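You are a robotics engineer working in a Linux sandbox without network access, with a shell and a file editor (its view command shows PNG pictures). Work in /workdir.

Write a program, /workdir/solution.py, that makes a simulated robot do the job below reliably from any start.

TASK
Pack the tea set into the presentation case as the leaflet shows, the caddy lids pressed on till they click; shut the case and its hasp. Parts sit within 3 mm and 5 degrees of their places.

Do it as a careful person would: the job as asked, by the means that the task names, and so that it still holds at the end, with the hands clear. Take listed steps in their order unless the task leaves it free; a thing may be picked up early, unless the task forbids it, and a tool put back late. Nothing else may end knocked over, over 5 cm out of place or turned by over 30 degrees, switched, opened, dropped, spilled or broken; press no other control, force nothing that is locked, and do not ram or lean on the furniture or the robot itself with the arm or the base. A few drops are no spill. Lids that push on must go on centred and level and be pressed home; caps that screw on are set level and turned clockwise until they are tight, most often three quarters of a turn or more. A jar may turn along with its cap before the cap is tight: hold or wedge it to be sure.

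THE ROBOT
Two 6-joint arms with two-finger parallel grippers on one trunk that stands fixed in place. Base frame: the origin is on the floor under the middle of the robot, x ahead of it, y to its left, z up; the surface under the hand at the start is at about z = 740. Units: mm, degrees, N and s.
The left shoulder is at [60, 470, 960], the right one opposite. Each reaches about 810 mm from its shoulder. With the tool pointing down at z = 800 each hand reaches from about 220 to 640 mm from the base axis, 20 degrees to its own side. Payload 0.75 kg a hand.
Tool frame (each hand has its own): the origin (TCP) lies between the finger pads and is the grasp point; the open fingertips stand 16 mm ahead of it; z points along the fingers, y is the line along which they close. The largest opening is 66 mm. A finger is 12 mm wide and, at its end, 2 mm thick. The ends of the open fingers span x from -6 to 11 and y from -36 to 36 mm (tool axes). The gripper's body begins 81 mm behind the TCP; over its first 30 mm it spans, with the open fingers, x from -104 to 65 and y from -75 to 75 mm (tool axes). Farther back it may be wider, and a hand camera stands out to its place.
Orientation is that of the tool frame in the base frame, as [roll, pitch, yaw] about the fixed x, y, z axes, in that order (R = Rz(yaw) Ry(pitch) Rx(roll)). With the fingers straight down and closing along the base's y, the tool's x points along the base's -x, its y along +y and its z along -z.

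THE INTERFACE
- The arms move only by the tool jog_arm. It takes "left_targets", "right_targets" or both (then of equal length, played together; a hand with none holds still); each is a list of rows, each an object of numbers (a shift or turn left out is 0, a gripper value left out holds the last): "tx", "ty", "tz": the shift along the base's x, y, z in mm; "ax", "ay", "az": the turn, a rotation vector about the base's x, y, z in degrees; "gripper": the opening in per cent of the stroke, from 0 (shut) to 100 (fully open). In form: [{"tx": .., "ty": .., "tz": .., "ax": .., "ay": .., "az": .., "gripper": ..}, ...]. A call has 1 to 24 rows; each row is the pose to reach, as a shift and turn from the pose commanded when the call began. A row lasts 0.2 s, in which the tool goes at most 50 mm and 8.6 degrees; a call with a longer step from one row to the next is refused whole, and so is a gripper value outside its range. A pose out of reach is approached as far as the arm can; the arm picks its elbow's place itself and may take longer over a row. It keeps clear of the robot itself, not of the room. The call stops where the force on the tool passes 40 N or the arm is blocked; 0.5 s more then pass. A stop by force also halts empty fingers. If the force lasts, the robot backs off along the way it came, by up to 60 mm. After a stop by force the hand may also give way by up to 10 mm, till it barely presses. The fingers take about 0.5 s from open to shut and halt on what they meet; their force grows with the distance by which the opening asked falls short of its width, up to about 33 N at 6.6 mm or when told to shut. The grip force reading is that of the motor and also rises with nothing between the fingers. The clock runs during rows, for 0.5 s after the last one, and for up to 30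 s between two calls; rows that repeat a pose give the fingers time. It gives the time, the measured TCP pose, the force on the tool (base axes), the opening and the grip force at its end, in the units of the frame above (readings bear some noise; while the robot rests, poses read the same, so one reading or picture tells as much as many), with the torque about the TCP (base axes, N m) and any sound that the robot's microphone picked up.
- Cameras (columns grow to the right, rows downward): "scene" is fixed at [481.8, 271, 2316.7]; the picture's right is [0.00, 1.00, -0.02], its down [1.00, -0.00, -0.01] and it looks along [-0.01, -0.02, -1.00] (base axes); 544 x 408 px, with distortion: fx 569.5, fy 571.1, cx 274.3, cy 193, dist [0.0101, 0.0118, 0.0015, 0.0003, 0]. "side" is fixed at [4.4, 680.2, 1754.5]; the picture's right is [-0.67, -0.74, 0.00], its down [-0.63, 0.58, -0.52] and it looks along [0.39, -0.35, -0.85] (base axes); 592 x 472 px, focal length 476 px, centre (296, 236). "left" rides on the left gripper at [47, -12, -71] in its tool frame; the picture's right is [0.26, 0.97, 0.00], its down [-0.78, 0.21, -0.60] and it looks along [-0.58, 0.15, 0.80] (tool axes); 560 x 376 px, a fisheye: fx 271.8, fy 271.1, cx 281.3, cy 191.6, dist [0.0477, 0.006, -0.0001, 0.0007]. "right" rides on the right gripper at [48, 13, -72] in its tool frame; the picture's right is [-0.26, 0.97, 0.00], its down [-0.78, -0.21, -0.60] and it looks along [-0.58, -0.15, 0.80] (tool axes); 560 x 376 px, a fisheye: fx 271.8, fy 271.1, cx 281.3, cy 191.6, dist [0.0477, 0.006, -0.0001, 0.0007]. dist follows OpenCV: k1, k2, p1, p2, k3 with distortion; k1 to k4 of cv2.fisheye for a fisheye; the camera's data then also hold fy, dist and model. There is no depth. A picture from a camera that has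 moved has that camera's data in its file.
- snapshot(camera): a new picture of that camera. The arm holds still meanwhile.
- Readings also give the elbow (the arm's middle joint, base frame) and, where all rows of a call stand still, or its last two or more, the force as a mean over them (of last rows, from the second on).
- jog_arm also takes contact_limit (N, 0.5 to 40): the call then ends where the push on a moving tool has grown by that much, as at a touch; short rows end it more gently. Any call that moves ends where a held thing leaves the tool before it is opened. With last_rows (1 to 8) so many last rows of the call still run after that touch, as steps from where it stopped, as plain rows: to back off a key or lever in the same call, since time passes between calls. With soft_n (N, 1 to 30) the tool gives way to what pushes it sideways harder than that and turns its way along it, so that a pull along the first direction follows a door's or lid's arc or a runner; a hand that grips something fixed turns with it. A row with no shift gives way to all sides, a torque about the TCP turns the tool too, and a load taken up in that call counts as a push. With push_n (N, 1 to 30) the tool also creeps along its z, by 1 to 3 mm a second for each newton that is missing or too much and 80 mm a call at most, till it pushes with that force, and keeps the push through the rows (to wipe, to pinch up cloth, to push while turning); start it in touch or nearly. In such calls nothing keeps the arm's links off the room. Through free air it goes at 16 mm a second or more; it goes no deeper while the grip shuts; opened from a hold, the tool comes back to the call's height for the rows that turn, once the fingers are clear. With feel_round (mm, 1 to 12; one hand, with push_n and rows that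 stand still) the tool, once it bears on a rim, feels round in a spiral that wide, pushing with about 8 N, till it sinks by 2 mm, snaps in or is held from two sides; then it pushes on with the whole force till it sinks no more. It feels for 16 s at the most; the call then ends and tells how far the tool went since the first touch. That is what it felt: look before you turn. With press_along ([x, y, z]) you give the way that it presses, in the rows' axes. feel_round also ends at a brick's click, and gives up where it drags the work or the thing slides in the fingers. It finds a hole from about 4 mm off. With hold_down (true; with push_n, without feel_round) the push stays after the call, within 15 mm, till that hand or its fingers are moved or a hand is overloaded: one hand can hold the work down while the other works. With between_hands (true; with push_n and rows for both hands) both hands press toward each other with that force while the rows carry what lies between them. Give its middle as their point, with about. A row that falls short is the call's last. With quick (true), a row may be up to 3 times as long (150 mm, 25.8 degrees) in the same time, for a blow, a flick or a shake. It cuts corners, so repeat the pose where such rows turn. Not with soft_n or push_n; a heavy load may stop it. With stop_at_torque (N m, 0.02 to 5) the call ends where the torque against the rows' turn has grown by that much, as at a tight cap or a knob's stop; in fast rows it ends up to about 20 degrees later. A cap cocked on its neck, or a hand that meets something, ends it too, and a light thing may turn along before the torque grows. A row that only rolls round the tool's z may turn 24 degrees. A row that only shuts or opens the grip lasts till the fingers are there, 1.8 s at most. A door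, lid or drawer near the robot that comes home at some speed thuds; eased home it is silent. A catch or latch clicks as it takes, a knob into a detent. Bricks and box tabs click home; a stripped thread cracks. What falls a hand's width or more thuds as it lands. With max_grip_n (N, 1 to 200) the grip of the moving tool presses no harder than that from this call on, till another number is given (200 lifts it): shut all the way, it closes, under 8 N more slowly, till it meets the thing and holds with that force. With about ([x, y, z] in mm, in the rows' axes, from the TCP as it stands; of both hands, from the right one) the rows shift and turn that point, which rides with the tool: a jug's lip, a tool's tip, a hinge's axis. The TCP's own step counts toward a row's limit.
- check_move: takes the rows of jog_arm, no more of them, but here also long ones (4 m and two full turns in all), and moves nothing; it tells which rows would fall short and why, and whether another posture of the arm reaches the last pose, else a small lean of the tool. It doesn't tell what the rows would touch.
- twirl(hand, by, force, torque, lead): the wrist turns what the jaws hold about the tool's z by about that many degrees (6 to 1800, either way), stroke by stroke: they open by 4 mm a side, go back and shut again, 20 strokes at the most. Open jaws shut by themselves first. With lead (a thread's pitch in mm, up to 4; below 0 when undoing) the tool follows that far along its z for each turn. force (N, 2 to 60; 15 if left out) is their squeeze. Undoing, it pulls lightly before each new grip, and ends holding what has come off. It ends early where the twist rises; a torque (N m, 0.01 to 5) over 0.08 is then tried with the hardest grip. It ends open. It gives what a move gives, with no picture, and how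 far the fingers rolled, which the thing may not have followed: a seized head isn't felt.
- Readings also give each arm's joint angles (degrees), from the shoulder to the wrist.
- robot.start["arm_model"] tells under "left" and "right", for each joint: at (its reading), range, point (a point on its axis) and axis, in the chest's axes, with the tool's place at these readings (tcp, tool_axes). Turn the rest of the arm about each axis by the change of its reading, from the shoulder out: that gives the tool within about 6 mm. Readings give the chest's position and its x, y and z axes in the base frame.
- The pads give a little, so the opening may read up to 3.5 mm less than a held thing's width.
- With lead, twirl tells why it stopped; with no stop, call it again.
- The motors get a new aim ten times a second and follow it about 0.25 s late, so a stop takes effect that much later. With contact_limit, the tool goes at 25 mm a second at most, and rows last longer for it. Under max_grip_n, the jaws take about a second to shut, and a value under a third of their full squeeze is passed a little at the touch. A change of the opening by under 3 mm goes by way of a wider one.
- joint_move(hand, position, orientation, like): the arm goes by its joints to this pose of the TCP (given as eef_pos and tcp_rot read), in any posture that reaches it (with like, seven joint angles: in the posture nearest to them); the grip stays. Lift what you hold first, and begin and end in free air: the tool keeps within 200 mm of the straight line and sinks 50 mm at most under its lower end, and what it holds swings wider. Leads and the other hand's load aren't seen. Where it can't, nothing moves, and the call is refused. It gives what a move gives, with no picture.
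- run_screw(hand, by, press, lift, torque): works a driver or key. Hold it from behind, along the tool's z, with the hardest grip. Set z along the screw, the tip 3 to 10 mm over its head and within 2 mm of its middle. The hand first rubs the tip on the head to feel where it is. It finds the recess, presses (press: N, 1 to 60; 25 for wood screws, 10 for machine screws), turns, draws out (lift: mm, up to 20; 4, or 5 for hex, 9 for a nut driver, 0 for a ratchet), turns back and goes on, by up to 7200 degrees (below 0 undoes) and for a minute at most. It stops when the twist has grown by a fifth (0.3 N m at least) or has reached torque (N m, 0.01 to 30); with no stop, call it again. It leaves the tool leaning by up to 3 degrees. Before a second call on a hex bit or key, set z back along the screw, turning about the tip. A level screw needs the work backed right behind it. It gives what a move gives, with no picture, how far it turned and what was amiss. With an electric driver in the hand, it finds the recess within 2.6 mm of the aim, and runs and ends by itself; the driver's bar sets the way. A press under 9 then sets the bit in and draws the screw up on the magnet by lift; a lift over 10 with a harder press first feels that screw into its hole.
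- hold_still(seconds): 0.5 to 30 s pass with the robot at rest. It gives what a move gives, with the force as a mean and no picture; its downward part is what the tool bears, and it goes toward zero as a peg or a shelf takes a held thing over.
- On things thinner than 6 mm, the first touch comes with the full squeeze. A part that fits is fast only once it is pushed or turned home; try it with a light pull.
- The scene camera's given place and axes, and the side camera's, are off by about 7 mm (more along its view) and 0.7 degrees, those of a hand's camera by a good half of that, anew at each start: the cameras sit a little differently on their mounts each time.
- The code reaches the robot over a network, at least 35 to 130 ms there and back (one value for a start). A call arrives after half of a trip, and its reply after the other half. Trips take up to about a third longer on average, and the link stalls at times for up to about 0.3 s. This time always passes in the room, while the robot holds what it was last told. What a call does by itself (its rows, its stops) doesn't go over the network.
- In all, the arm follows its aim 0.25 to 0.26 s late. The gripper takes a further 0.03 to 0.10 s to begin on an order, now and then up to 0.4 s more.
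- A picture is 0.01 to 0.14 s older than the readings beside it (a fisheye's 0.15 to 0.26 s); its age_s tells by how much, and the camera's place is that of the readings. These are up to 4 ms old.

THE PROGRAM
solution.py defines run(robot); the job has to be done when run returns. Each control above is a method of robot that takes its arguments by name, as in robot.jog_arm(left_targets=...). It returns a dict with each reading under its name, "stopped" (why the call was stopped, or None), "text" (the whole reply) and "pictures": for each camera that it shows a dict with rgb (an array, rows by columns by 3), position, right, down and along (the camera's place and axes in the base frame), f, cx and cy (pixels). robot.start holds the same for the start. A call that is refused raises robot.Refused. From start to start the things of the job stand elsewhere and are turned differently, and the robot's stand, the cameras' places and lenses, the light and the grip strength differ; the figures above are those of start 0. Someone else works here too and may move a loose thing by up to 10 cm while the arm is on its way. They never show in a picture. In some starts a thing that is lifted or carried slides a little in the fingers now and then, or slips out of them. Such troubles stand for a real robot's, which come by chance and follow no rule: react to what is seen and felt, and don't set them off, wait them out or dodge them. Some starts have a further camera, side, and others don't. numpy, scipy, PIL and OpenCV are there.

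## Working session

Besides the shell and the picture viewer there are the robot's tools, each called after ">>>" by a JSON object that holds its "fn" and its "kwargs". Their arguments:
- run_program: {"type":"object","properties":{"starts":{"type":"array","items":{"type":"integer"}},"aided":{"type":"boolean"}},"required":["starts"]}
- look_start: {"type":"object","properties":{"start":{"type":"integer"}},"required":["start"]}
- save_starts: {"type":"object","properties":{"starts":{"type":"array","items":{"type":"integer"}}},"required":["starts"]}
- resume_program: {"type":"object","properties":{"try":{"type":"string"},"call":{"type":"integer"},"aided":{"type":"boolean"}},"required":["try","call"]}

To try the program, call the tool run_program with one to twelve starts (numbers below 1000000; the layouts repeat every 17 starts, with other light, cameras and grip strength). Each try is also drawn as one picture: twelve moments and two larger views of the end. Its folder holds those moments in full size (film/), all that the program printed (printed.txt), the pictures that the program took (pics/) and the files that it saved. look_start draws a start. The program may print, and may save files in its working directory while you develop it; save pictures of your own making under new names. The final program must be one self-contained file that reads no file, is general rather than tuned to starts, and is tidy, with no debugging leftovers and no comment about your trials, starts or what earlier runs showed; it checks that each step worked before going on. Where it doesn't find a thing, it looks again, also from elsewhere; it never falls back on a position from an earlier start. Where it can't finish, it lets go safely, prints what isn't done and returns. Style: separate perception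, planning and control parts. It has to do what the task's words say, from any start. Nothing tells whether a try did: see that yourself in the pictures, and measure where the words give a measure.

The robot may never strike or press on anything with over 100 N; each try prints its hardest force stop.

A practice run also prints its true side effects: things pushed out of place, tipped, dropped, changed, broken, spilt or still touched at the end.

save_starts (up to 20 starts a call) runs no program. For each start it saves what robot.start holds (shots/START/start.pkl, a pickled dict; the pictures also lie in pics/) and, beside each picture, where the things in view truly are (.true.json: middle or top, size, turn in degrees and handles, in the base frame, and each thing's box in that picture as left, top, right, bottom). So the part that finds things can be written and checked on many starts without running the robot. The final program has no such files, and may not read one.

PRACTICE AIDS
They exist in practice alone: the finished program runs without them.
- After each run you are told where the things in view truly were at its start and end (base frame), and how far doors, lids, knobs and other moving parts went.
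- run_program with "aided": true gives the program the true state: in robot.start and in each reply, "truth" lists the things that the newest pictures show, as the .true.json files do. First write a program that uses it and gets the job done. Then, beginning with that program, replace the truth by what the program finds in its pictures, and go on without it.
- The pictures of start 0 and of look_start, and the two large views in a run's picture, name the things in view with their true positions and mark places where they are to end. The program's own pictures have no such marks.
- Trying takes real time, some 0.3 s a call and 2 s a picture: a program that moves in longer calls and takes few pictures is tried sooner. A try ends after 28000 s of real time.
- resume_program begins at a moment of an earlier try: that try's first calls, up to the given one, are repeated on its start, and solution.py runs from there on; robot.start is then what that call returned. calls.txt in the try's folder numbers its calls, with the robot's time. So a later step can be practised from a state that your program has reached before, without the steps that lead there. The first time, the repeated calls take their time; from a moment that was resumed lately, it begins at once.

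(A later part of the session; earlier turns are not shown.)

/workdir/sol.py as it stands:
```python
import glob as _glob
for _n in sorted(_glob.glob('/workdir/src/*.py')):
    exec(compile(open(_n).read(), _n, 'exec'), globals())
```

```bash
cd /workdir; cat src/j_eyes.py src/g_calibration.py; cat exp/wrap.py exp/e13.py
```

```text
class Eyes:
    """Takes pictures, and places their cameras by the edges of the case and the boards."""

    def __init__(self, robot, world):
        self.robot, self.world, self.calibration = robot, world, world.calibration
        pictures = robot.start['pictures']
        self.gains = {camera: white_balance(pictures[camera]) for camera in ('scene',) + SIDES}
        self.blank = {side: self._seat(side, pictures[side], robot.start[side + '_finger_gap']) for side in SIDES}

    def _seat(self, side, picture, gap):
        """Finds the camera's place on the hand; gives a view that knows how far each pixel is from being hidden."""
        calibration = self.calibration
        view = View(picture, calibration.mount(side))
        calibration.seat_camera(side, camera_seat(view, gap))
        calibration.observe(view, lambda x: calibration.mount(side, x),
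                            [(lambda eye: finger_outline(gap), lambda x: small_poses(0 * x[..., :6]), view.hidden)], (2, 2))
        free = np.pad(1 - (view.hidden | finger_mask(view, pose(), FULL_GAP)), 1)
        view.inset = cv2.distanceTransform(free, cv2.DIST_L2, 3)[1:-1, 1:-1]
        return view

    def _place(self, name):
        return lambda x: self.calibration.landmark(name, x)

    def _shapes(self, names, hidden):
        return [(lambda eye, name=name: self.world.landmark_outline(name, eye), self._place(name), hidden)
                for name in names]

    def _covered(self, view, margin):
        covered = np.zeros_like(view.hidden)
        for points in self.world.covers():
            paint_hull(covered, view, points)
        return grown(covered, margin) | view.hidden

    def overhead(self, picture=None):
        picture = picture or self.robot.snapshot(camera='scene')['pictures']['scene']
        return View(picture, self.calibration.mount('scene'), self.gains['scene'])

    def find_landmarks(self):
        """Finds the case and the boards afresh from above; gives the view."""
        view = self.overhead()
        if not self.world.survey_from_above(view):
            raise Trouble('the case or a board is not in sight')
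        before = self.world.landmarks()
        self.calibration.observe(view, lambda x: self.calibration.mount('scene', x),
                                 self._shapes(before, self._covered(view, 1)), (4, 3, 2, 2))
        self.world.follow(before)
        self.world.update_leaflet(view)
        return view

    def look(self, arm):
        """A view from the arm's camera; it also tells how the part in the hand sits there."""
        calibration, side = self.calibration, arm.side
        picture = self.robot.snapshot(camera=side)['pictures'][side]
        arm.angles = arm.linkage.solve(camera_pose(picture) @ inverse(calibration.base[side]))[0]
        view = View(picture, arm.pose @ calibration.mount(side), self.gains[side])
        view.side, view.angles = side, arm.angles
        view.hidden |= finger_mask(view, arm.pose, arm.gap)
        gilded = np.zeros_like(view.hidden)
        paint_hull(gilded, view, self.world.case_hulls()[0])
        view.labels[(gilded > 0) & (view.labels == BOARD)] = GREY
        if arm.load:
            seen = see_in_hand(view, arm.pose, arm.load.shape, arm.hold)
            arm.load.merit = seen.merit
            arm.carry(arm.load, inverse(arm.pose) @ seen.T)
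        before = self.world.landmarks()
        self.locate(view)
        if view.astray:
            for name in view.astray:
                calibration.loosen(name, (6.0, 6.0, 2.0))
            self.locate(view)
        self.world.follow(before)
        arm.carry(arm.load, arm.hold)
        return view

    def locate(self, view):
        """Places a hand's view by the landmarks and learns from it, unless they are not where they should be.

        Afterwards view.astray names the landmarks that were not, and view.anchor is the case's pose.
        """
        calibration, world = self.calibration, self.world

        def camera(x):
            return calibration.tool(view.side, view.angles, x) @ calibration.mount(view.side, x)

        view.place(camera(calibration.x))
        covered = self._covered(view, 4)
        names, doubt = [], 0.0
        for name, T in world.landmarks().items():
            points = apply(T, world.landmark_outline(name, apply(inverse(T), view.eye)).point)
            points = points[sample(covered, view.project(points), 1, cv2.INTER_NEAREST) == 0]
            if len(points) >= 6:
                names.append(name)
                doubt = max(doubt, calibration.doubt(view, camera, self._place(name), points[::4]))
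        guesses = [None] if names else []
        if doubt > 12.0:
            guesses += [calibration.explain_turn(camera, view.T[:3, :3] @ rotvec) for rotvec in rough_turns(view, world)]
        reaches = [reach for reach in (20, 14, 10, 7) if reach < 3 * doubt] + [5, 3, 2, 2]
        before, fits = calibration.state(), []
        for guess in guesses:
            counts = calibration.observe(view, camera, self._shapes(names, covered), reaches, guess)
            fits.append((np.sum(counts, 0) @ vec(1.0, -0.62), dict(zip(names, counts)), calibration.state()))
            calibration.restore(before)
            if np.sum(counts, 0) @ vec(1.0, -0.85) > 0.0 and fits[-1][0] > 25.0:
                break
        merit, view.support, after = max(fits, key=lambda fit: fit[0], default=(0.0, {}, before))
        view.astray = [name for name, (agreeing, visible) in view.support.items()
                       if agreeing < (0.6 if name == 'case' else 0.5) * visible - 8]
        if not view.astray and (doubt < 20.0 or merit > 12.0):
            calibration.restore(after)
        view.place(camera(calibration.x))
        view.anchor = world.case
        height, width = view.hidden.shape
        ground = view.on_level(np.mgrid[1.5:width:4, 1.5:height:4].T, TABLE_Z)
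        view.cluttered = grown(cv2.resize(np.uint8(~world.in_work_area(ground)), (width, height)), 3)

    def relocate(self, view):
        """Places an earlier view anew, by what has been learnt since."""
        before = self.calibration.state()
        self.calibration.forget_slack(view.side, 0.0)
        self.locate(view)
        self.calibration.restore(before)
        view.place(self.world.case @ inverse(view.anchor) @ view.T)

# ======================================================================
# Perception: a Kalman filter on the arms' errors, the cameras' mounts and the fixed landmarks
# ======================================================================

def small_poses(steps):
    """Poses of an array of shifts and rotation vectors."""
    T = np.zeros(steps.shape[:-1] + (4, 4))
    T[..., :3, :3] = Rotation.from_rotvec(steps[..., 3:].reshape(-1, 3), degrees=True).as_matrix().reshape(
        steps.shape[:-1] + (3, 3))
    T[..., :3, 3] = steps[..., :3]
    T[..., 3, 3] = 1.0
    return T


def table_poses(places):
    """Poses on the table of an array of x, y and yaw."""
    zero = np.zeros(places.shape[:-1] + (1,))
    return small_poses(np.concatenate([places[..., :2], zero + TABLE_Z, zero, zero, places[..., 2:]], -1))


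class Calibration:
    """Knows where the tools and cameras truly are, and the poses of the case and the boards."""

    JOINT_ERROR = [2.0, 2.0, 2.0, 3.0, 3.0, 3.0]
    SLACK = vec(0.15, 0.15, 0.15, 0.2, 0.2, 0.2)
    SLACK_TRAVEL = 25.0

    def __init__(self, start, linkages):
        self.linkages = linkages
        self.blocks, self.x, self.P = {}, np.zeros(0), np.zeros((0, 0))
        self.base, self.last_angles = {}, {}
        for side in SIDES:
            self.base[side] = inverse(read_pose(start, side)) @ camera_pose(start['pictures'][side])
            self.last_angles[side] = linkages[side].angles(start)
            self._add((side, 'joints'), self.JOINT_ERROR)
            self._add((side, 'sag'), [0.5, 0.5, 0.5, 0.5])
            self._add((side, 'stand'), [1.0, 1.0, 3.0, 0.1, 0.1, 0.1])
            self._add((side, 'slack'), self.SLACK)
            self._add((side, 'mount'), [3.5, 3.5, 3.5, 0.3, 0.3, 0.3])
        self.base['scene'] = camera_pose(start['pictures']['scene'])
        self._add(('scene', 'mount'), [6.0, 6.0, 12.0, 0.6, 0.6, 0.6])

    def _add(self, name, sigmas):
        n, m = len(self.x), len(sigmas)
        self.blocks[name] = slice(n, n + m)
        self.x = np.r_[self.x, np.zeros(m)]
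        self.P = np.pad(self.P, (0, m))
        self.P[n:, n:] = np.diag(np.square(sigmas))

    def _part(self, name, x=None):
        return (self.x if x is None else x)[..., self.blocks[name]]

    def loosen(self, name, sigmas):
        block = self.blocks[name]
        self.P[block, block] += np.diag(np.square(sigmas))

    def set_landmark(self, name, T, sigmas=(25.0, 25.0, 5.0)):
        if name not in self.blocks:
            self._add(name, sigmas)
        block = self.blocks[name]
        self.x[block] = T[0, 3], T[1, 3], heading(T[:3, 0])
        self.P[block], self.P[:, block] = 0.0, 0.0
        self.loosen(name, sigmas)

    def landmark(self, name, x=None):
        return table_poses(self._part(name, x))

    def joint_errors(self, side, angles, x=None):
        errors = self._part((side, 'joints'), x) + self._part((side, 'slack'), x) + 0 * angles
        errors[..., 1:5] += self._part((side, 'sag'), x) * self.linkages[side].loads(angles)[..., 1:5]
        return errors

    def stand(self, side, x=None):
        shoulder = pose(self.linkages[side].shoulder)
        return shoulder @ small_poses(self._part((side, 'stand'), x)) @ inverse(shoulder)

    def tool(self, side, angles, x=None):
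        """The tool's true pose at the angles that the motors read."""
        return self.stand(side, x) @ self.linkages[side].tool(angles + self.joint_errors(side, angles, x))

    def angles_for(self, side, T):
        """The angles that the motors have to read for the tool to be at T, and the reach to spare."""
        true, spare = self.linkages[side].solve(inverse(self.stand(side)) @ T)
        return true - self.joint_errors(side, true - self._part((side, 'joints'))), spare

    def mount(self, name, x=None):
        return self.base[name] @ small_poses(self._part((name, 'mount'), x))

    def seat_camera(self, side, position):
        self.x[self.blocks[side, 'mount']][:3] = apply(inverse(self.base[side]), position)

    def state(self):
        return self.x.copy(), self.P.copy()

    def restore(self, state):
        self.x, self.P = (array.copy() for array in state)

    def forget_slack(self, side, keep):
        block = self.blocks[side, 'slack']
        self.x[block] *= keep
        self.P[block] *= keep
        self.P[:, block] *= keep
        self.loosen((side, 'slack'), self.SLACK * math.sqrt(1 - keep ** 2))

    def travel(self, side, angles):
        """The part of a joint's error that the model leaves out is forgotten as the arm moves."""
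        self.forget_slack(side, 0.9 * math.exp(-norm(angles - self.last_angles[side]) / self.SLACK_TRAVEL))
        self.last_angles[side] = angles
        self.linkages[side].errors = self.joint_errors(side, angles)

    def _twists(self, place):
        """How a pose, given as a function of the state, shifts at the origin and turns with each state entry."""
        step = 1e-3
        T = place(np.vstack([self.x, self.x + step * np.eye(len(self.x))]))
        D = (T[1:] - T[0]) @ inverse(T[0]) / step
        return np.c_[D[:, :3, 3], D[:, 2, 1], D[:, 0, 2], D[:, 1, 0]].T

    def doubt(self, view, camera, place, points):
        """The largest standard deviation, in pixels, of where the points show."""
        twists = self._twists(place) - self._twists(camera)
        shifts = twists[:3].T[:, None] + np.cross(twists[3:].T[:, None], points)
        J = (view.project(points + 1e-3 * shifts) - view.project(points)) / 1e-3
        return math.sqrt(np.einsum('ipc,ij,jpc->p', J, self.P, J, optimize=True).max())

    def explain_turn(self, camera, rotvec):
        """The likeliest state in which the camera is turned by so much."""
        J = self._twists(camera)[3:]
        return self.x + self.P @ J.T @ np.linalg.solve(J @ self.P @ J.T, np.radians(rotvec))

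    def observe(self, view, camera, shapes, reaches, guess=None):
        """Updates the state from the edges in a view; gives how many of each shape's edges agree, and show.

        camera and each shape's place are functions of the state; shapes are (outline, place, hidden pixels).
        """
        prior, precision = self.x.copy(), np.linalg.inv(self.P)
        if guess is not None:
            self.x = guess
        camera_twists = self._twists(camera)
        twists = [self._twists(place) - camera_twists for _, place, _ in shapes]
        view.place(camera(self.x))
        for reach in reaches:
            width = max(0.45, 0.22 * reach)
            found = []
            for outline, place, hidden in shapes:
                T = place(self.x)
                edges = outline(apply(inverse(T), view.eye))
                found.append((edges.point, view.match(edges.placed(T), reach, hidden)))
            for _ in range(3):
                information, pull, counts = precision.copy(), precision @ (prior - self.x), []
                for (_, place, _), (points, matches), twist in zip(shapes, found, twists):
                    A, b, agreeing = matches.normal_equations(view, apply(place(self.x), points), np.zeros(3), width)
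                    information += twist.T @ A @ twist
                    pull += twist.T @ b
                    counts.append((agreeing, matches.visible.sum()))
                self.x = self.x + np.linalg.solve(information, pull)
                view.place(camera(self.x))
        self.P = np.linalg.inv(information)
        self.P = (self.P + self.P.T) / 2
        return counts

class _Saver(_pickle.Pickler):
    def persistent_id(s, o):
        if isinstance(o, Recorder): return ('robot',)
        if isinstance(o, type) and globals().get(o.__name__) is o and o.__module__ == Recorder.__module__: return ('g', o.__name__)
        if isinstance(o, (Turned, Scoop)): return ('s', o.name)
        if isinstance(o, Place): return ('p', o.name)
class _Loader(_pickle.Unpickler):
    def persistent_load(s, k):
        if k[0] == 'robot': return s.robot
        if k[0] == 'g': return globals()[k[1]]
        return next(x for x in (TEA_SET if k[0] == 's' else PLACES) if x.name == k[1])
_DEV = {}
def checkpoint(job, label=''):
    robot = _DEV['robot']; n = robot.n + _DEV.get('base', 0)
    say('== checkpoint', n, label, 't', robot.last['time_s'], 'cpu %.0f' % time.process_time())
    import gzip
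    for v in job.rig.eyes.blank.values(): v.image = v.raw = v.labels = None; v.inset = np.round(v.inset)
    with gzip.open('ck%d.pkl' % n, 'wb', 1) as f: _Saver(f, 4).dump(job)
def load_checkpoint(path, robot):
    import gzip
    L = _Loader(gzip.open(path, 'rb')); L.robot = robot
    return L.load()
def dev_begin(robot):
    "gives the recorder and the resumed job, if any"
    import os, re
    robot = _DEV['robot'] = Recorder(robot); job = None
    if robot.start['time_s'] > 0:
        run, n = open('/workdir/resume.txt').read().split()
        _DEV['base'] = int(n); job = load_checkpoint('/workdir/runs/%s/ck%s.pkl' % (run, n), robot)
    return robot, job
def dev_view(kind, view, seen, was):
    robot = _DEV['robot']; d = difference(seen.T, was.T)
    say('   %s #%d %s merit %.2f d %s tilt %.1f' % (kind, robot.n, seen.shape.name, seen.merit, d, seen.tilt), {k[0]: '%d/%d' % tuple(v) for k, v in view.support.items()}, view.astray or '')
    robot.note('view', what=kind, shape=seen.shape.name, T=seen.T, was=was.T, cam=view.T, merit=seen.merit, hidden=np.packbits(view.hidden))
def dev_note(kind, view, world):
    robot = _DEV['robot']
    say('   %s #%d' % (kind, robot.n), {k[0]: '%d/%d' % tuple(v) for k, v in getattr(view, 'support', {}).items()}, getattr(view, 'astray', '') or '')
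    robot.note('lidview', what=kind, cam=view.T, case=world.case, lid=world.lid_angle, hidden=np.packbits(view.hidden))
def dev_snap(rig, arm):
    side = arm.side
    picture = rig.robot.snapshot(camera=side)['pictures'][side]
    dev_note('snap', View(picture, arm.pose @ rig.calibration.mount(side)), rig.world)
    if 'side' in _DEV.get('cams', ()): rig.robot.snapshot(camera='side')
def dev_trouble(e):
    import traceback
    say('!! trouble:', e, '' if isinstance(e, Trouble) else traceback.format_exc())
    _DEV['troubles'] = _DEV.get('troubles', 0) + 1
    if _DEV['troubles'] > _DEV.get('most', 7): raise SystemError('too many troubles')

_stock = Rig.take_stock
def take_stock(self):
    _DEV['stock'] = _DEV.get('stock', 0) + 1
    if _DEV['stock'] > 7: raise SystemError('too many surveys')
    _stock(self)
Rig.take_stock = take_stock
def run(robot):
    robot, job = dev_begin(robot)
    job = job or Job(robot)
    for a in job.rig.arms: a.shunned = getattr(a, 'shunned', [])
    try:
        job.work()
        print('DONE')
    except (Trouble, SystemError) as e:
        print('FAILED', e)
    checkpoint(job, 'end')
    print('calls', robot.n, 'cpu %.0f' % time.process_time(), 'case', job.world.case[:2, 3], heading(job.world.case[:3, 0]), 'missing', [s.name for s in job.world.missing()])
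```

```bash
cd /workdir; for f in runs/02[0-9]_*/log.txt runs/03[0-9]_*/log.txt; do n=$(grep -c "^ leg" $f); t=$(grep "^!! trouble" $f | cut -c13-70 | sort | uniq -c | awk '{$1=$1; printf "%s; ", $0}'); echo "$(echo $f | cut -d/ -f2) legs $n: $t"; done; cat exp/mock.py | head -80
```

```text
020_start6 legs 0: 
021_start14 legs 7: 1 the infuser is not seen where it was set down; 
021_start6 legs 5: 1 the infuser is not where it was; 1 the teapot has slipped out of the fingers; 1 the teapot is not where it was; 
021_start9 legs 5: 1 the infuser is not seen where it was set down; 
022_start13 legs 0: 
022_start14 legs 0: 
023_start14 legs 14: 2 the cup cannot be reached as it was seen; 1 the cup is not where it was; 3 the saucer is not where it was; 
023_start20 legs 6: 
023_start3 legs 6: 1 the red lid is not seen where it was set down; 
023_start31 legs 6: 1 the red lid is not seen where it was set down; 
023_start4 legs 16: 1 the saucer cannot be set down as it is held; 1 the saucer has slipped out of the fingers; 3 the scoop does not go into its place; 
023_start9 legs 4: 1 the green caddy is not seen where it was set down; 
024_start10 legs 7: 6 no way is found to take the scoop; 
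024_start13 legs 7: 5 no way is found to take the scoop; 1 the cup is not where it was; 
024_start20 legs 3: 
024_start31 legs 4: 1 the red lid is not seen where it was set down; 
024_start4 legs 7: 4 no way is found to take the saucer; 2 the saucer is not seen where it was set down; 
024_start9 legs 4: 
025_start0 legs 27: 1 the green caddy is not where it was; 1 the right arm was held up on its way; 
025_start1 legs 22: 
025_start2 legs 29: 1 the cup is not where it was; 2 the scoop has slipped out of the fingers; 
025_start3 legs 25: 1 the green caddy is not where it was; 
025_start7 legs 25: 
025_start9 legs 22: 
026_start1 legs 0: 
027_start1 legs 0: 
028_start1 legs 0: 
029_start1 legs 0: 
030_start1 legs 0: 
031_start10 legs 28: 1 the green caddy is not where it was; 1 the red caddy is not where it was; 
031_start13 legs 24: 1 the case is not between the fingers; 
031_start15 legs 27: 1 the saucer cannot be set down as it is held; 1 the saucer is not between the fingers; 
031_start16 legs 25: 
031_start4 legs 3: 1 the infuser has slipped out of the fingers; 
031_start5 legs 25: 
032_start4 legs 0: 
033_start4 legs 0: 
034_start0 legs 4: 6 no way is found to take the infuser; 1 the infuser is not seen where it was set down; 1 the teapot is not where it was; 
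034_start11 legs 23: 1 the case is not where it was; 
034_start12 legs 28: 
034_start14 legs 27: 1 the saucer cannot be set down as it is held; 
034_start6 legs 4: 1 the infuser is not seen where it was set down; 
034_start8 legs 25: 
"planning-level dry run: perfect arms, perception stubbed"
import sys,types
from mk import *
import sol
G=vars(sol)
class Mock:
    class Refused(Exception): pass
    def __init__(s,rig,start):
        s.rig=rig; s.start=start; s.n=0; s.t=0; s.snaps=0
        s.T={a.side:a.linkage.tool(a.angles) for a in rig.arms}; s.gap={a.side:66. for a in rig.arms}; s.last=s.reply()
        for a in rig.arms: a.drive.command=s.T[a.side]; a.robot=s; a.drive.x[:]=0; a.drive.learn=lambda *a:None; a.drive.restart=lambda *a:None
        rig.robot=rig.eyes.robot=s
    def note(s,*a,**k): pass
    def reply(s):
        o=dict(stopped=None,text='',time_s=s.t)
        for k,T in s.T.items(): o.update({k+'_eef_pos':T[:3,3].copy(),k+'_tcp_rot':Rotation.from_matrix(T[:3,:3]).as_euler('xyz',degrees=True),k+'_finger_gap':s.gap[k],k+'_force':[0,0,0],k+'_finger_force':0.})
        s.last=o; return o
    def jog_arm(s,**k):
        s.n+=1
        for side in SIDES:
            rows=k.get(side+'_targets')
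            if rows:
                assert len(rows)<=24; s.t+=.2*len(rows)+.5; r=rows[-1]; s.T[side]=moved(s.T[side],np.array([r.get(x,0) for x in ROW_KEYS]))
                if 'gripper' in r:
                    s.gap0=s.gap[side]; s.gap[side]=r['gripper']*.66
                    if r['gripper']==0 and 'max_grip_n' in k:
                        arm=s.rig.arms[side=='right']; p=min(s.rig.world.parts,key=lambda p:norm(p.middle-arm.pose[:3,3]))
                        s.gap[side]=26 if s.rig.world.lid_touched else p.shape.width-1 if k['max_grip_n']<100 else s.gap0-14
        o=s.reply()
        o['heard']='snap' if s.n%2==0 else None
        return o
    def hold_still(s,**k): return s.reply()
    def snapshot(s,camera):
        s.n+=1; s.snaps+=1; p=dict(s.start['pictures'][camera])
        if camera!='scene':
            C=s.T[camera]@s.rig.calibration.base[camera]; p.update(position=C[:3,3],right=C[:3,0],down=C[:3,1],along=C[:3,2])
        return dict(s.reply(),pictures={camera:p})
DEEP='deep' in sys.argv
def stub(name,f):
    orig=G[name]
    def g(*a,**k):
        if DEEP: orig(*a,**k)
        return f(*a,**k)
    G[name]=g
stub('see_again',lambda w,v,p,*a,**k:Part(p.shape,w.dropped(p.shape,pose(p.T[:3,3],turn_onto(p.T[:3,2],UP)@p.T[:3,:3])) if 1<p.tilt<22 and getattr(p,'touched',0) else p.T,.9))
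stub('see_packed',lambda w,v,p,*a,**k:Part(p.shape,p.T,.9))
def _ih(v,tool,shape,hold): return Part(shape,tool@hold,.9)
stub('see_in_hand',_ih)
_carry=Arm.carry
def carry(s,p,h):
    if p: p.touched=1
    _carry(s,p,h)
Arm.carry=carry
def locate(s,v): v.support={}; v.astray=[]; v.anchor=s.world.case
Eyes.locate=locate
VERB='v' in sys.argv
G['say']=lambda *a:print(*a) if VERB or not str(a[0]).startswith('  ') else None
G['dev_trouble']=lambda e:(print('!!',e),isinstance(e,Trouble) or __import__('traceback').print_exc())
G['dev_view']=G['checkpoint']=G['dev_note']=G['dev_snap']=lambda *a,**k:None
def _hasp(w,v):
    w.looks=getattr(w,'looks',0)+1; return (5,np.zeros(3)) if w.looks<3 else (90,np.zeros(3))
G['see_hasp']=_hasp
def mock_rig(i):
    rig,D=rig_of(i); return rig,Mock(rig,next(calls_of(RUNS[i]))[2])

def stock(s): raise SystemExit('stock wanted: '+str([x.name for x in s.world.missing()]))
Rig.take_stock=stock
def bearings(s):
    for a in s.arms: s.park(a)
Rig.get_bearings=bearings
def mock_job(i):
    rig,m=mock_rig(i); rig.world.unknown=[]; rig.world.lid_touched=rig.world.hasp_shut=False; job=Job.__new__(Job); job.rig=rig; job.world=rig.world; job.handler=Handler(rig); job.inspected=False; return job,m
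if __name__=='__main__':
    for i in [int(a) for a in sys.argv[1:] if a.isdigit()]:
        job,m=mock_job(i); t0=time.process_time(); print('=====',i,job.world.case[:2,3],job.world.middle[:2])
        if 'haul' in sys.argv: G['PLACES']=[]
        try: job.work()
        except (Trouble,SystemExit) as e: print('FAILED',e)
        print('calls',m.n,'cpu %.0f'%(time.process_time()-t0),flush=True)
```

```bash
cd /workdir; cat src/a_base.py | sed -n 1,60p; cat src/o_shut.py; cat ed.py; cat exp/ty.py | head -40
```

```text
import math
import time

import cv2
import numpy as np
from scipy.optimize import linear_sum_assignment
from scipy.spatial.transform import Rotation

cv2.setNumThreads(1)

# ======================================================================
# Geometry: poses are 4x4 matrices in mm; angles are degrees
# ======================================================================

UP = np.array([0.0, 0.0, 1.0])


def vec(*values):
    return np.array(values, float)


def unit(v):
    return v / (np.linalg.norm(v, axis=-1, keepdims=True) + 1e-12)


def norm(v):
    return float(np.linalg.norm(v))


def wrap(angle):
    return (angle + 180.0) % 360.0 - 180.0


def heading(v):
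    return math.degrees(math.atan2(v[1], v[0]))


def bearing(angle):
    return vec(math.cos(math.radians(angle)), math.sin(math.radians(angle)), 0.0)


def angle_between(a, b):
    return math.degrees(math.atan2(norm(np.cross(a, b)), float(np.dot(a, b))))


def turn(rotvec):
    """Rotation matrix of a rotation vector in degrees."""
    return cv2.Rodrigues(np.radians(np.asarray(rotvec, float)))[0]


def turn_of(R):
    return Rotation.from_matrix(R).as_rotvec(degrees=True)


def turn_z(angle):
    return turn([0.0, 0.0, angle])


def turn_onto(a, b):
    """The least rotation that takes direction a to direction b."""


class Closer:
    """Shuts the lid and its hasp."""

    def __init__(self, rig):
        self.rig, self.world, self.eyes = rig, rig.world, rig.eyes

    def lower_lid(self):
        rig, world = self.rig, self.world
        arm, sweep = plan_lid(rig)
        say(' lid', arm.side, 'lean %.0f %.0f' % tuple(lean_of(sweep[[0, -1]])))  #DEV
        poses = world.case @ sweep
        rig.travel(arm, poses[0] @ pose(-35.0 * UP), HASP_OPENING)
        view = self.eyes.look(arm)
        dev_note('hasp', view, world)  #DEV
        seen = see_hasp(world, view)
        if not seen:
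            raise Trouble('the hasp is not where it should be')
        angle, shift = seen
        shift += (world.case @ (hasp_pose(world.lid_angle, angle) - lid_pose(world.lid_angle)) @ np.r_[HASP_PINCH, 1.0])[:3]
        world.lid_touched = True
        shift += self.pinch(arm, shifted(poses[0], shift))
        poses[:, :3, 3] += np.linspace(1.0, -0.5, len(poses)).clip(0.0)[:, None] * shift
        self.lead(arm, poses[1:])
        arm.set_gap(HASP_OPENING)
        arm.back_off()
        world.lid_angle = 0.0
        rig.get_bearings()

    @staticmethod
    def pinch(arm, T):
        """Pinches the hasp ever less deep, till it lies well on the pads, clear of the hollow behind them; gives the shift."""
        holds = 0
        for depth in np.arange(4.0, -13.0, -4.0):
            goal = T @ pose(depth * UP)
            arm.follow([goal], CREEP, rest=2)
            arm.settle(goal, 1.5, tries=2)
            arm.set_gap(0.0, max_grip_n=FIRM_GRIP)
            say('   pinched', depth, arm.gap, arm.miss(goal))  #DEV
            holds += abs(arm.gap - 2 * HASP_HALF) < 1.5
            if arm.gap < HASP_HALF:
                break
            if holds == 2:
                return arm.miss(T) @ T[:3, 2] * T[:3, 2]
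            arm.set_gap(2 * HASP_HALF + 10.0)
        raise Trouble('the hasp is not between the fingers')

    def lead(self, arm, poses):
        """Leads the lid along its arc in stretches; after each, the arc's radius gives way to what the hand has met."""
        outward = spokes(self.world.case, poses)
        for stretch in np.split(np.arange(len(poses)), range(4, len(poses) - 18, 4)):
            stopped, last = arm.follow(poses[stretch], free=False)['stopped'], stretch[-1]
            say('   led', last, arm.gap, difference(arm.pose, poses[last]), 'radial %.1f' % (arm.miss(poses[last]) @ outward[last]), arm.force)  #DEV
            dev_snap(self.rig, arm)  #DEV
            if stopped:
                return
            poses[:, :3, 3] += outward * (arm.miss(poses[last]) @ outward[last] - 0.5)

    def push_hasp(self):
        rig, world = self.rig, self.world
        arm, sweep = plan_hasp(rig)
        say(' hasp', arm.side, 'lean %.0f' % lean_of(sweep[0]))  #DEV
        self.check_hasp(arm)
        if world.hasp_shut:
            return
        rig.travel(arm, world.case @ sweep[0] @ pose(-35.0 * UP), 0.0)
        arm.follow(world.case @ np.vstack([sweep, [shifted(sweep[-1], vec(0.0, 5.0, 0.0))]]), CREEP, free=False, rest=2)
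        say('   pushed', difference(arm.pose, world.case @ sweep[-1]), arm.force)  #DEV
        arm.back_off()
        world.calibration.loosen('case', (3.0, 3.0, 1.0))
        self.check_hasp(arm)

    def check_hasp(self, arm):
        self.rig.travel(arm, hasp_viewpoint(self.rig, arm), FULL_GAP)
        view = self.eyes.look(arm)
        dev_note('hasp', view, self.world)  #DEV
        seen = see_hasp(self.world, view)
        if 'case' in view.astray or not seen:
            raise Trouble('the case or its hasp is not where it was')
        self.world.hasp_shut = seen[0] > 84.0
def sub(f,a,b):
    f='/workdir/'+f; s=open(f).read(); assert s.count(a)==1,(f,a,s.count(a)); open(f,'w').write(s.replace(a,b))
def cut(f,a,b,new=''):
    "replace from marker a up to (not including) marker b (None: end of file)"
    f='/workdir/'+f; s=open(f).read(); assert s.count(a)==1,(f,a,s.count(a)); i=s.index(a); j=len(s) if b is None else s.index(b,i+1); open(f,'w').write(s[:i]+new+s[j:])
def add(f,t): open('/workdir/'+f,'a').write(t)
"teapot yaw in close views against the truth"
from nv import *
import glob, pickle, os
if not os.path.exists('/tmp/ty.pkl'):
    D=[]
    for r in sorted(glob.glob('runs/*/calls.pkl')):
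        run=r.split('/')[1]
        if run<'012': continue
        try: N=[n for n in notes(run) if n['shape']=='teapot' and n['truth']]
        except Exception as e: print(run,e); continue
        for n in N:
            t=[t for t in n['truth'] if t['name']=='teapot']
            if t: D.append(dict(n,run=run,truth=t[0]))
    pickle.dump(D,open('/tmp/ty.pkl','wb'))
D=pickle.load(open('/tmp/ty.pkl','rb'))
def lines():
    out=[]
    for tube in TEAPOT.TUBES:
        knots=np.insert(tube,1,0.0,1); out.append((np.concatenate([knots[:-1]+t*np.diff(knots,axis=0) for t in (0.17,0.5,0.83)]), np.tile(unit(np.diff(knots[:,:3],axis=0)),(3,1))))
    return map(np.concatenate,zip(*out))
S_,A_=lines()
def score(T,v):
    eye=apply(inverse(T),v.eye); across=unit(np.cross(A_,S_[:,:3]-eye))
    tot=0
    for sgn in (1,-1):
        inner=S_[:,:3]+sgn*across*(S_[:,3:]-1.2); outer=S_[:,:3]+sgn*across*(S_[:,3:]+1.2)
        uv=v.project(apply(T,np.stack([inner,outer])))
        L=np.log(sample(v.image,uv)+3); tint=np.minimum(np.linalg.norm(L[...,[0,2]]-L[...,[1]],axis=-1),0.45)
        ok=(sample(v.hidden,uv,1,cv2.INTER_NEAREST)==0).all(0)&~TEAPOT.pierced(eye,outer,False)
        tot+=((tint[1]-tint[0])*ok).sum()
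    return tot
if __name__=='__main__':
  for n in D:
    v=view_of(n); angs=np.arange(-16,16.1,1.0)
    sc=[score(n['T']@pose(R=turn_z(a)),v) for a in angs]; a=angs[np.argmax(sc)]
    e=wrap(heading(n['T'][:3,0])-n['truth']['yaw'])
    print(n['run'],n['n'],n['what'],'err %.1f'%e,'new %.1f'%(e+a),'peak %.1f at0 %.1f'%(max(sc),sc[16]))
```

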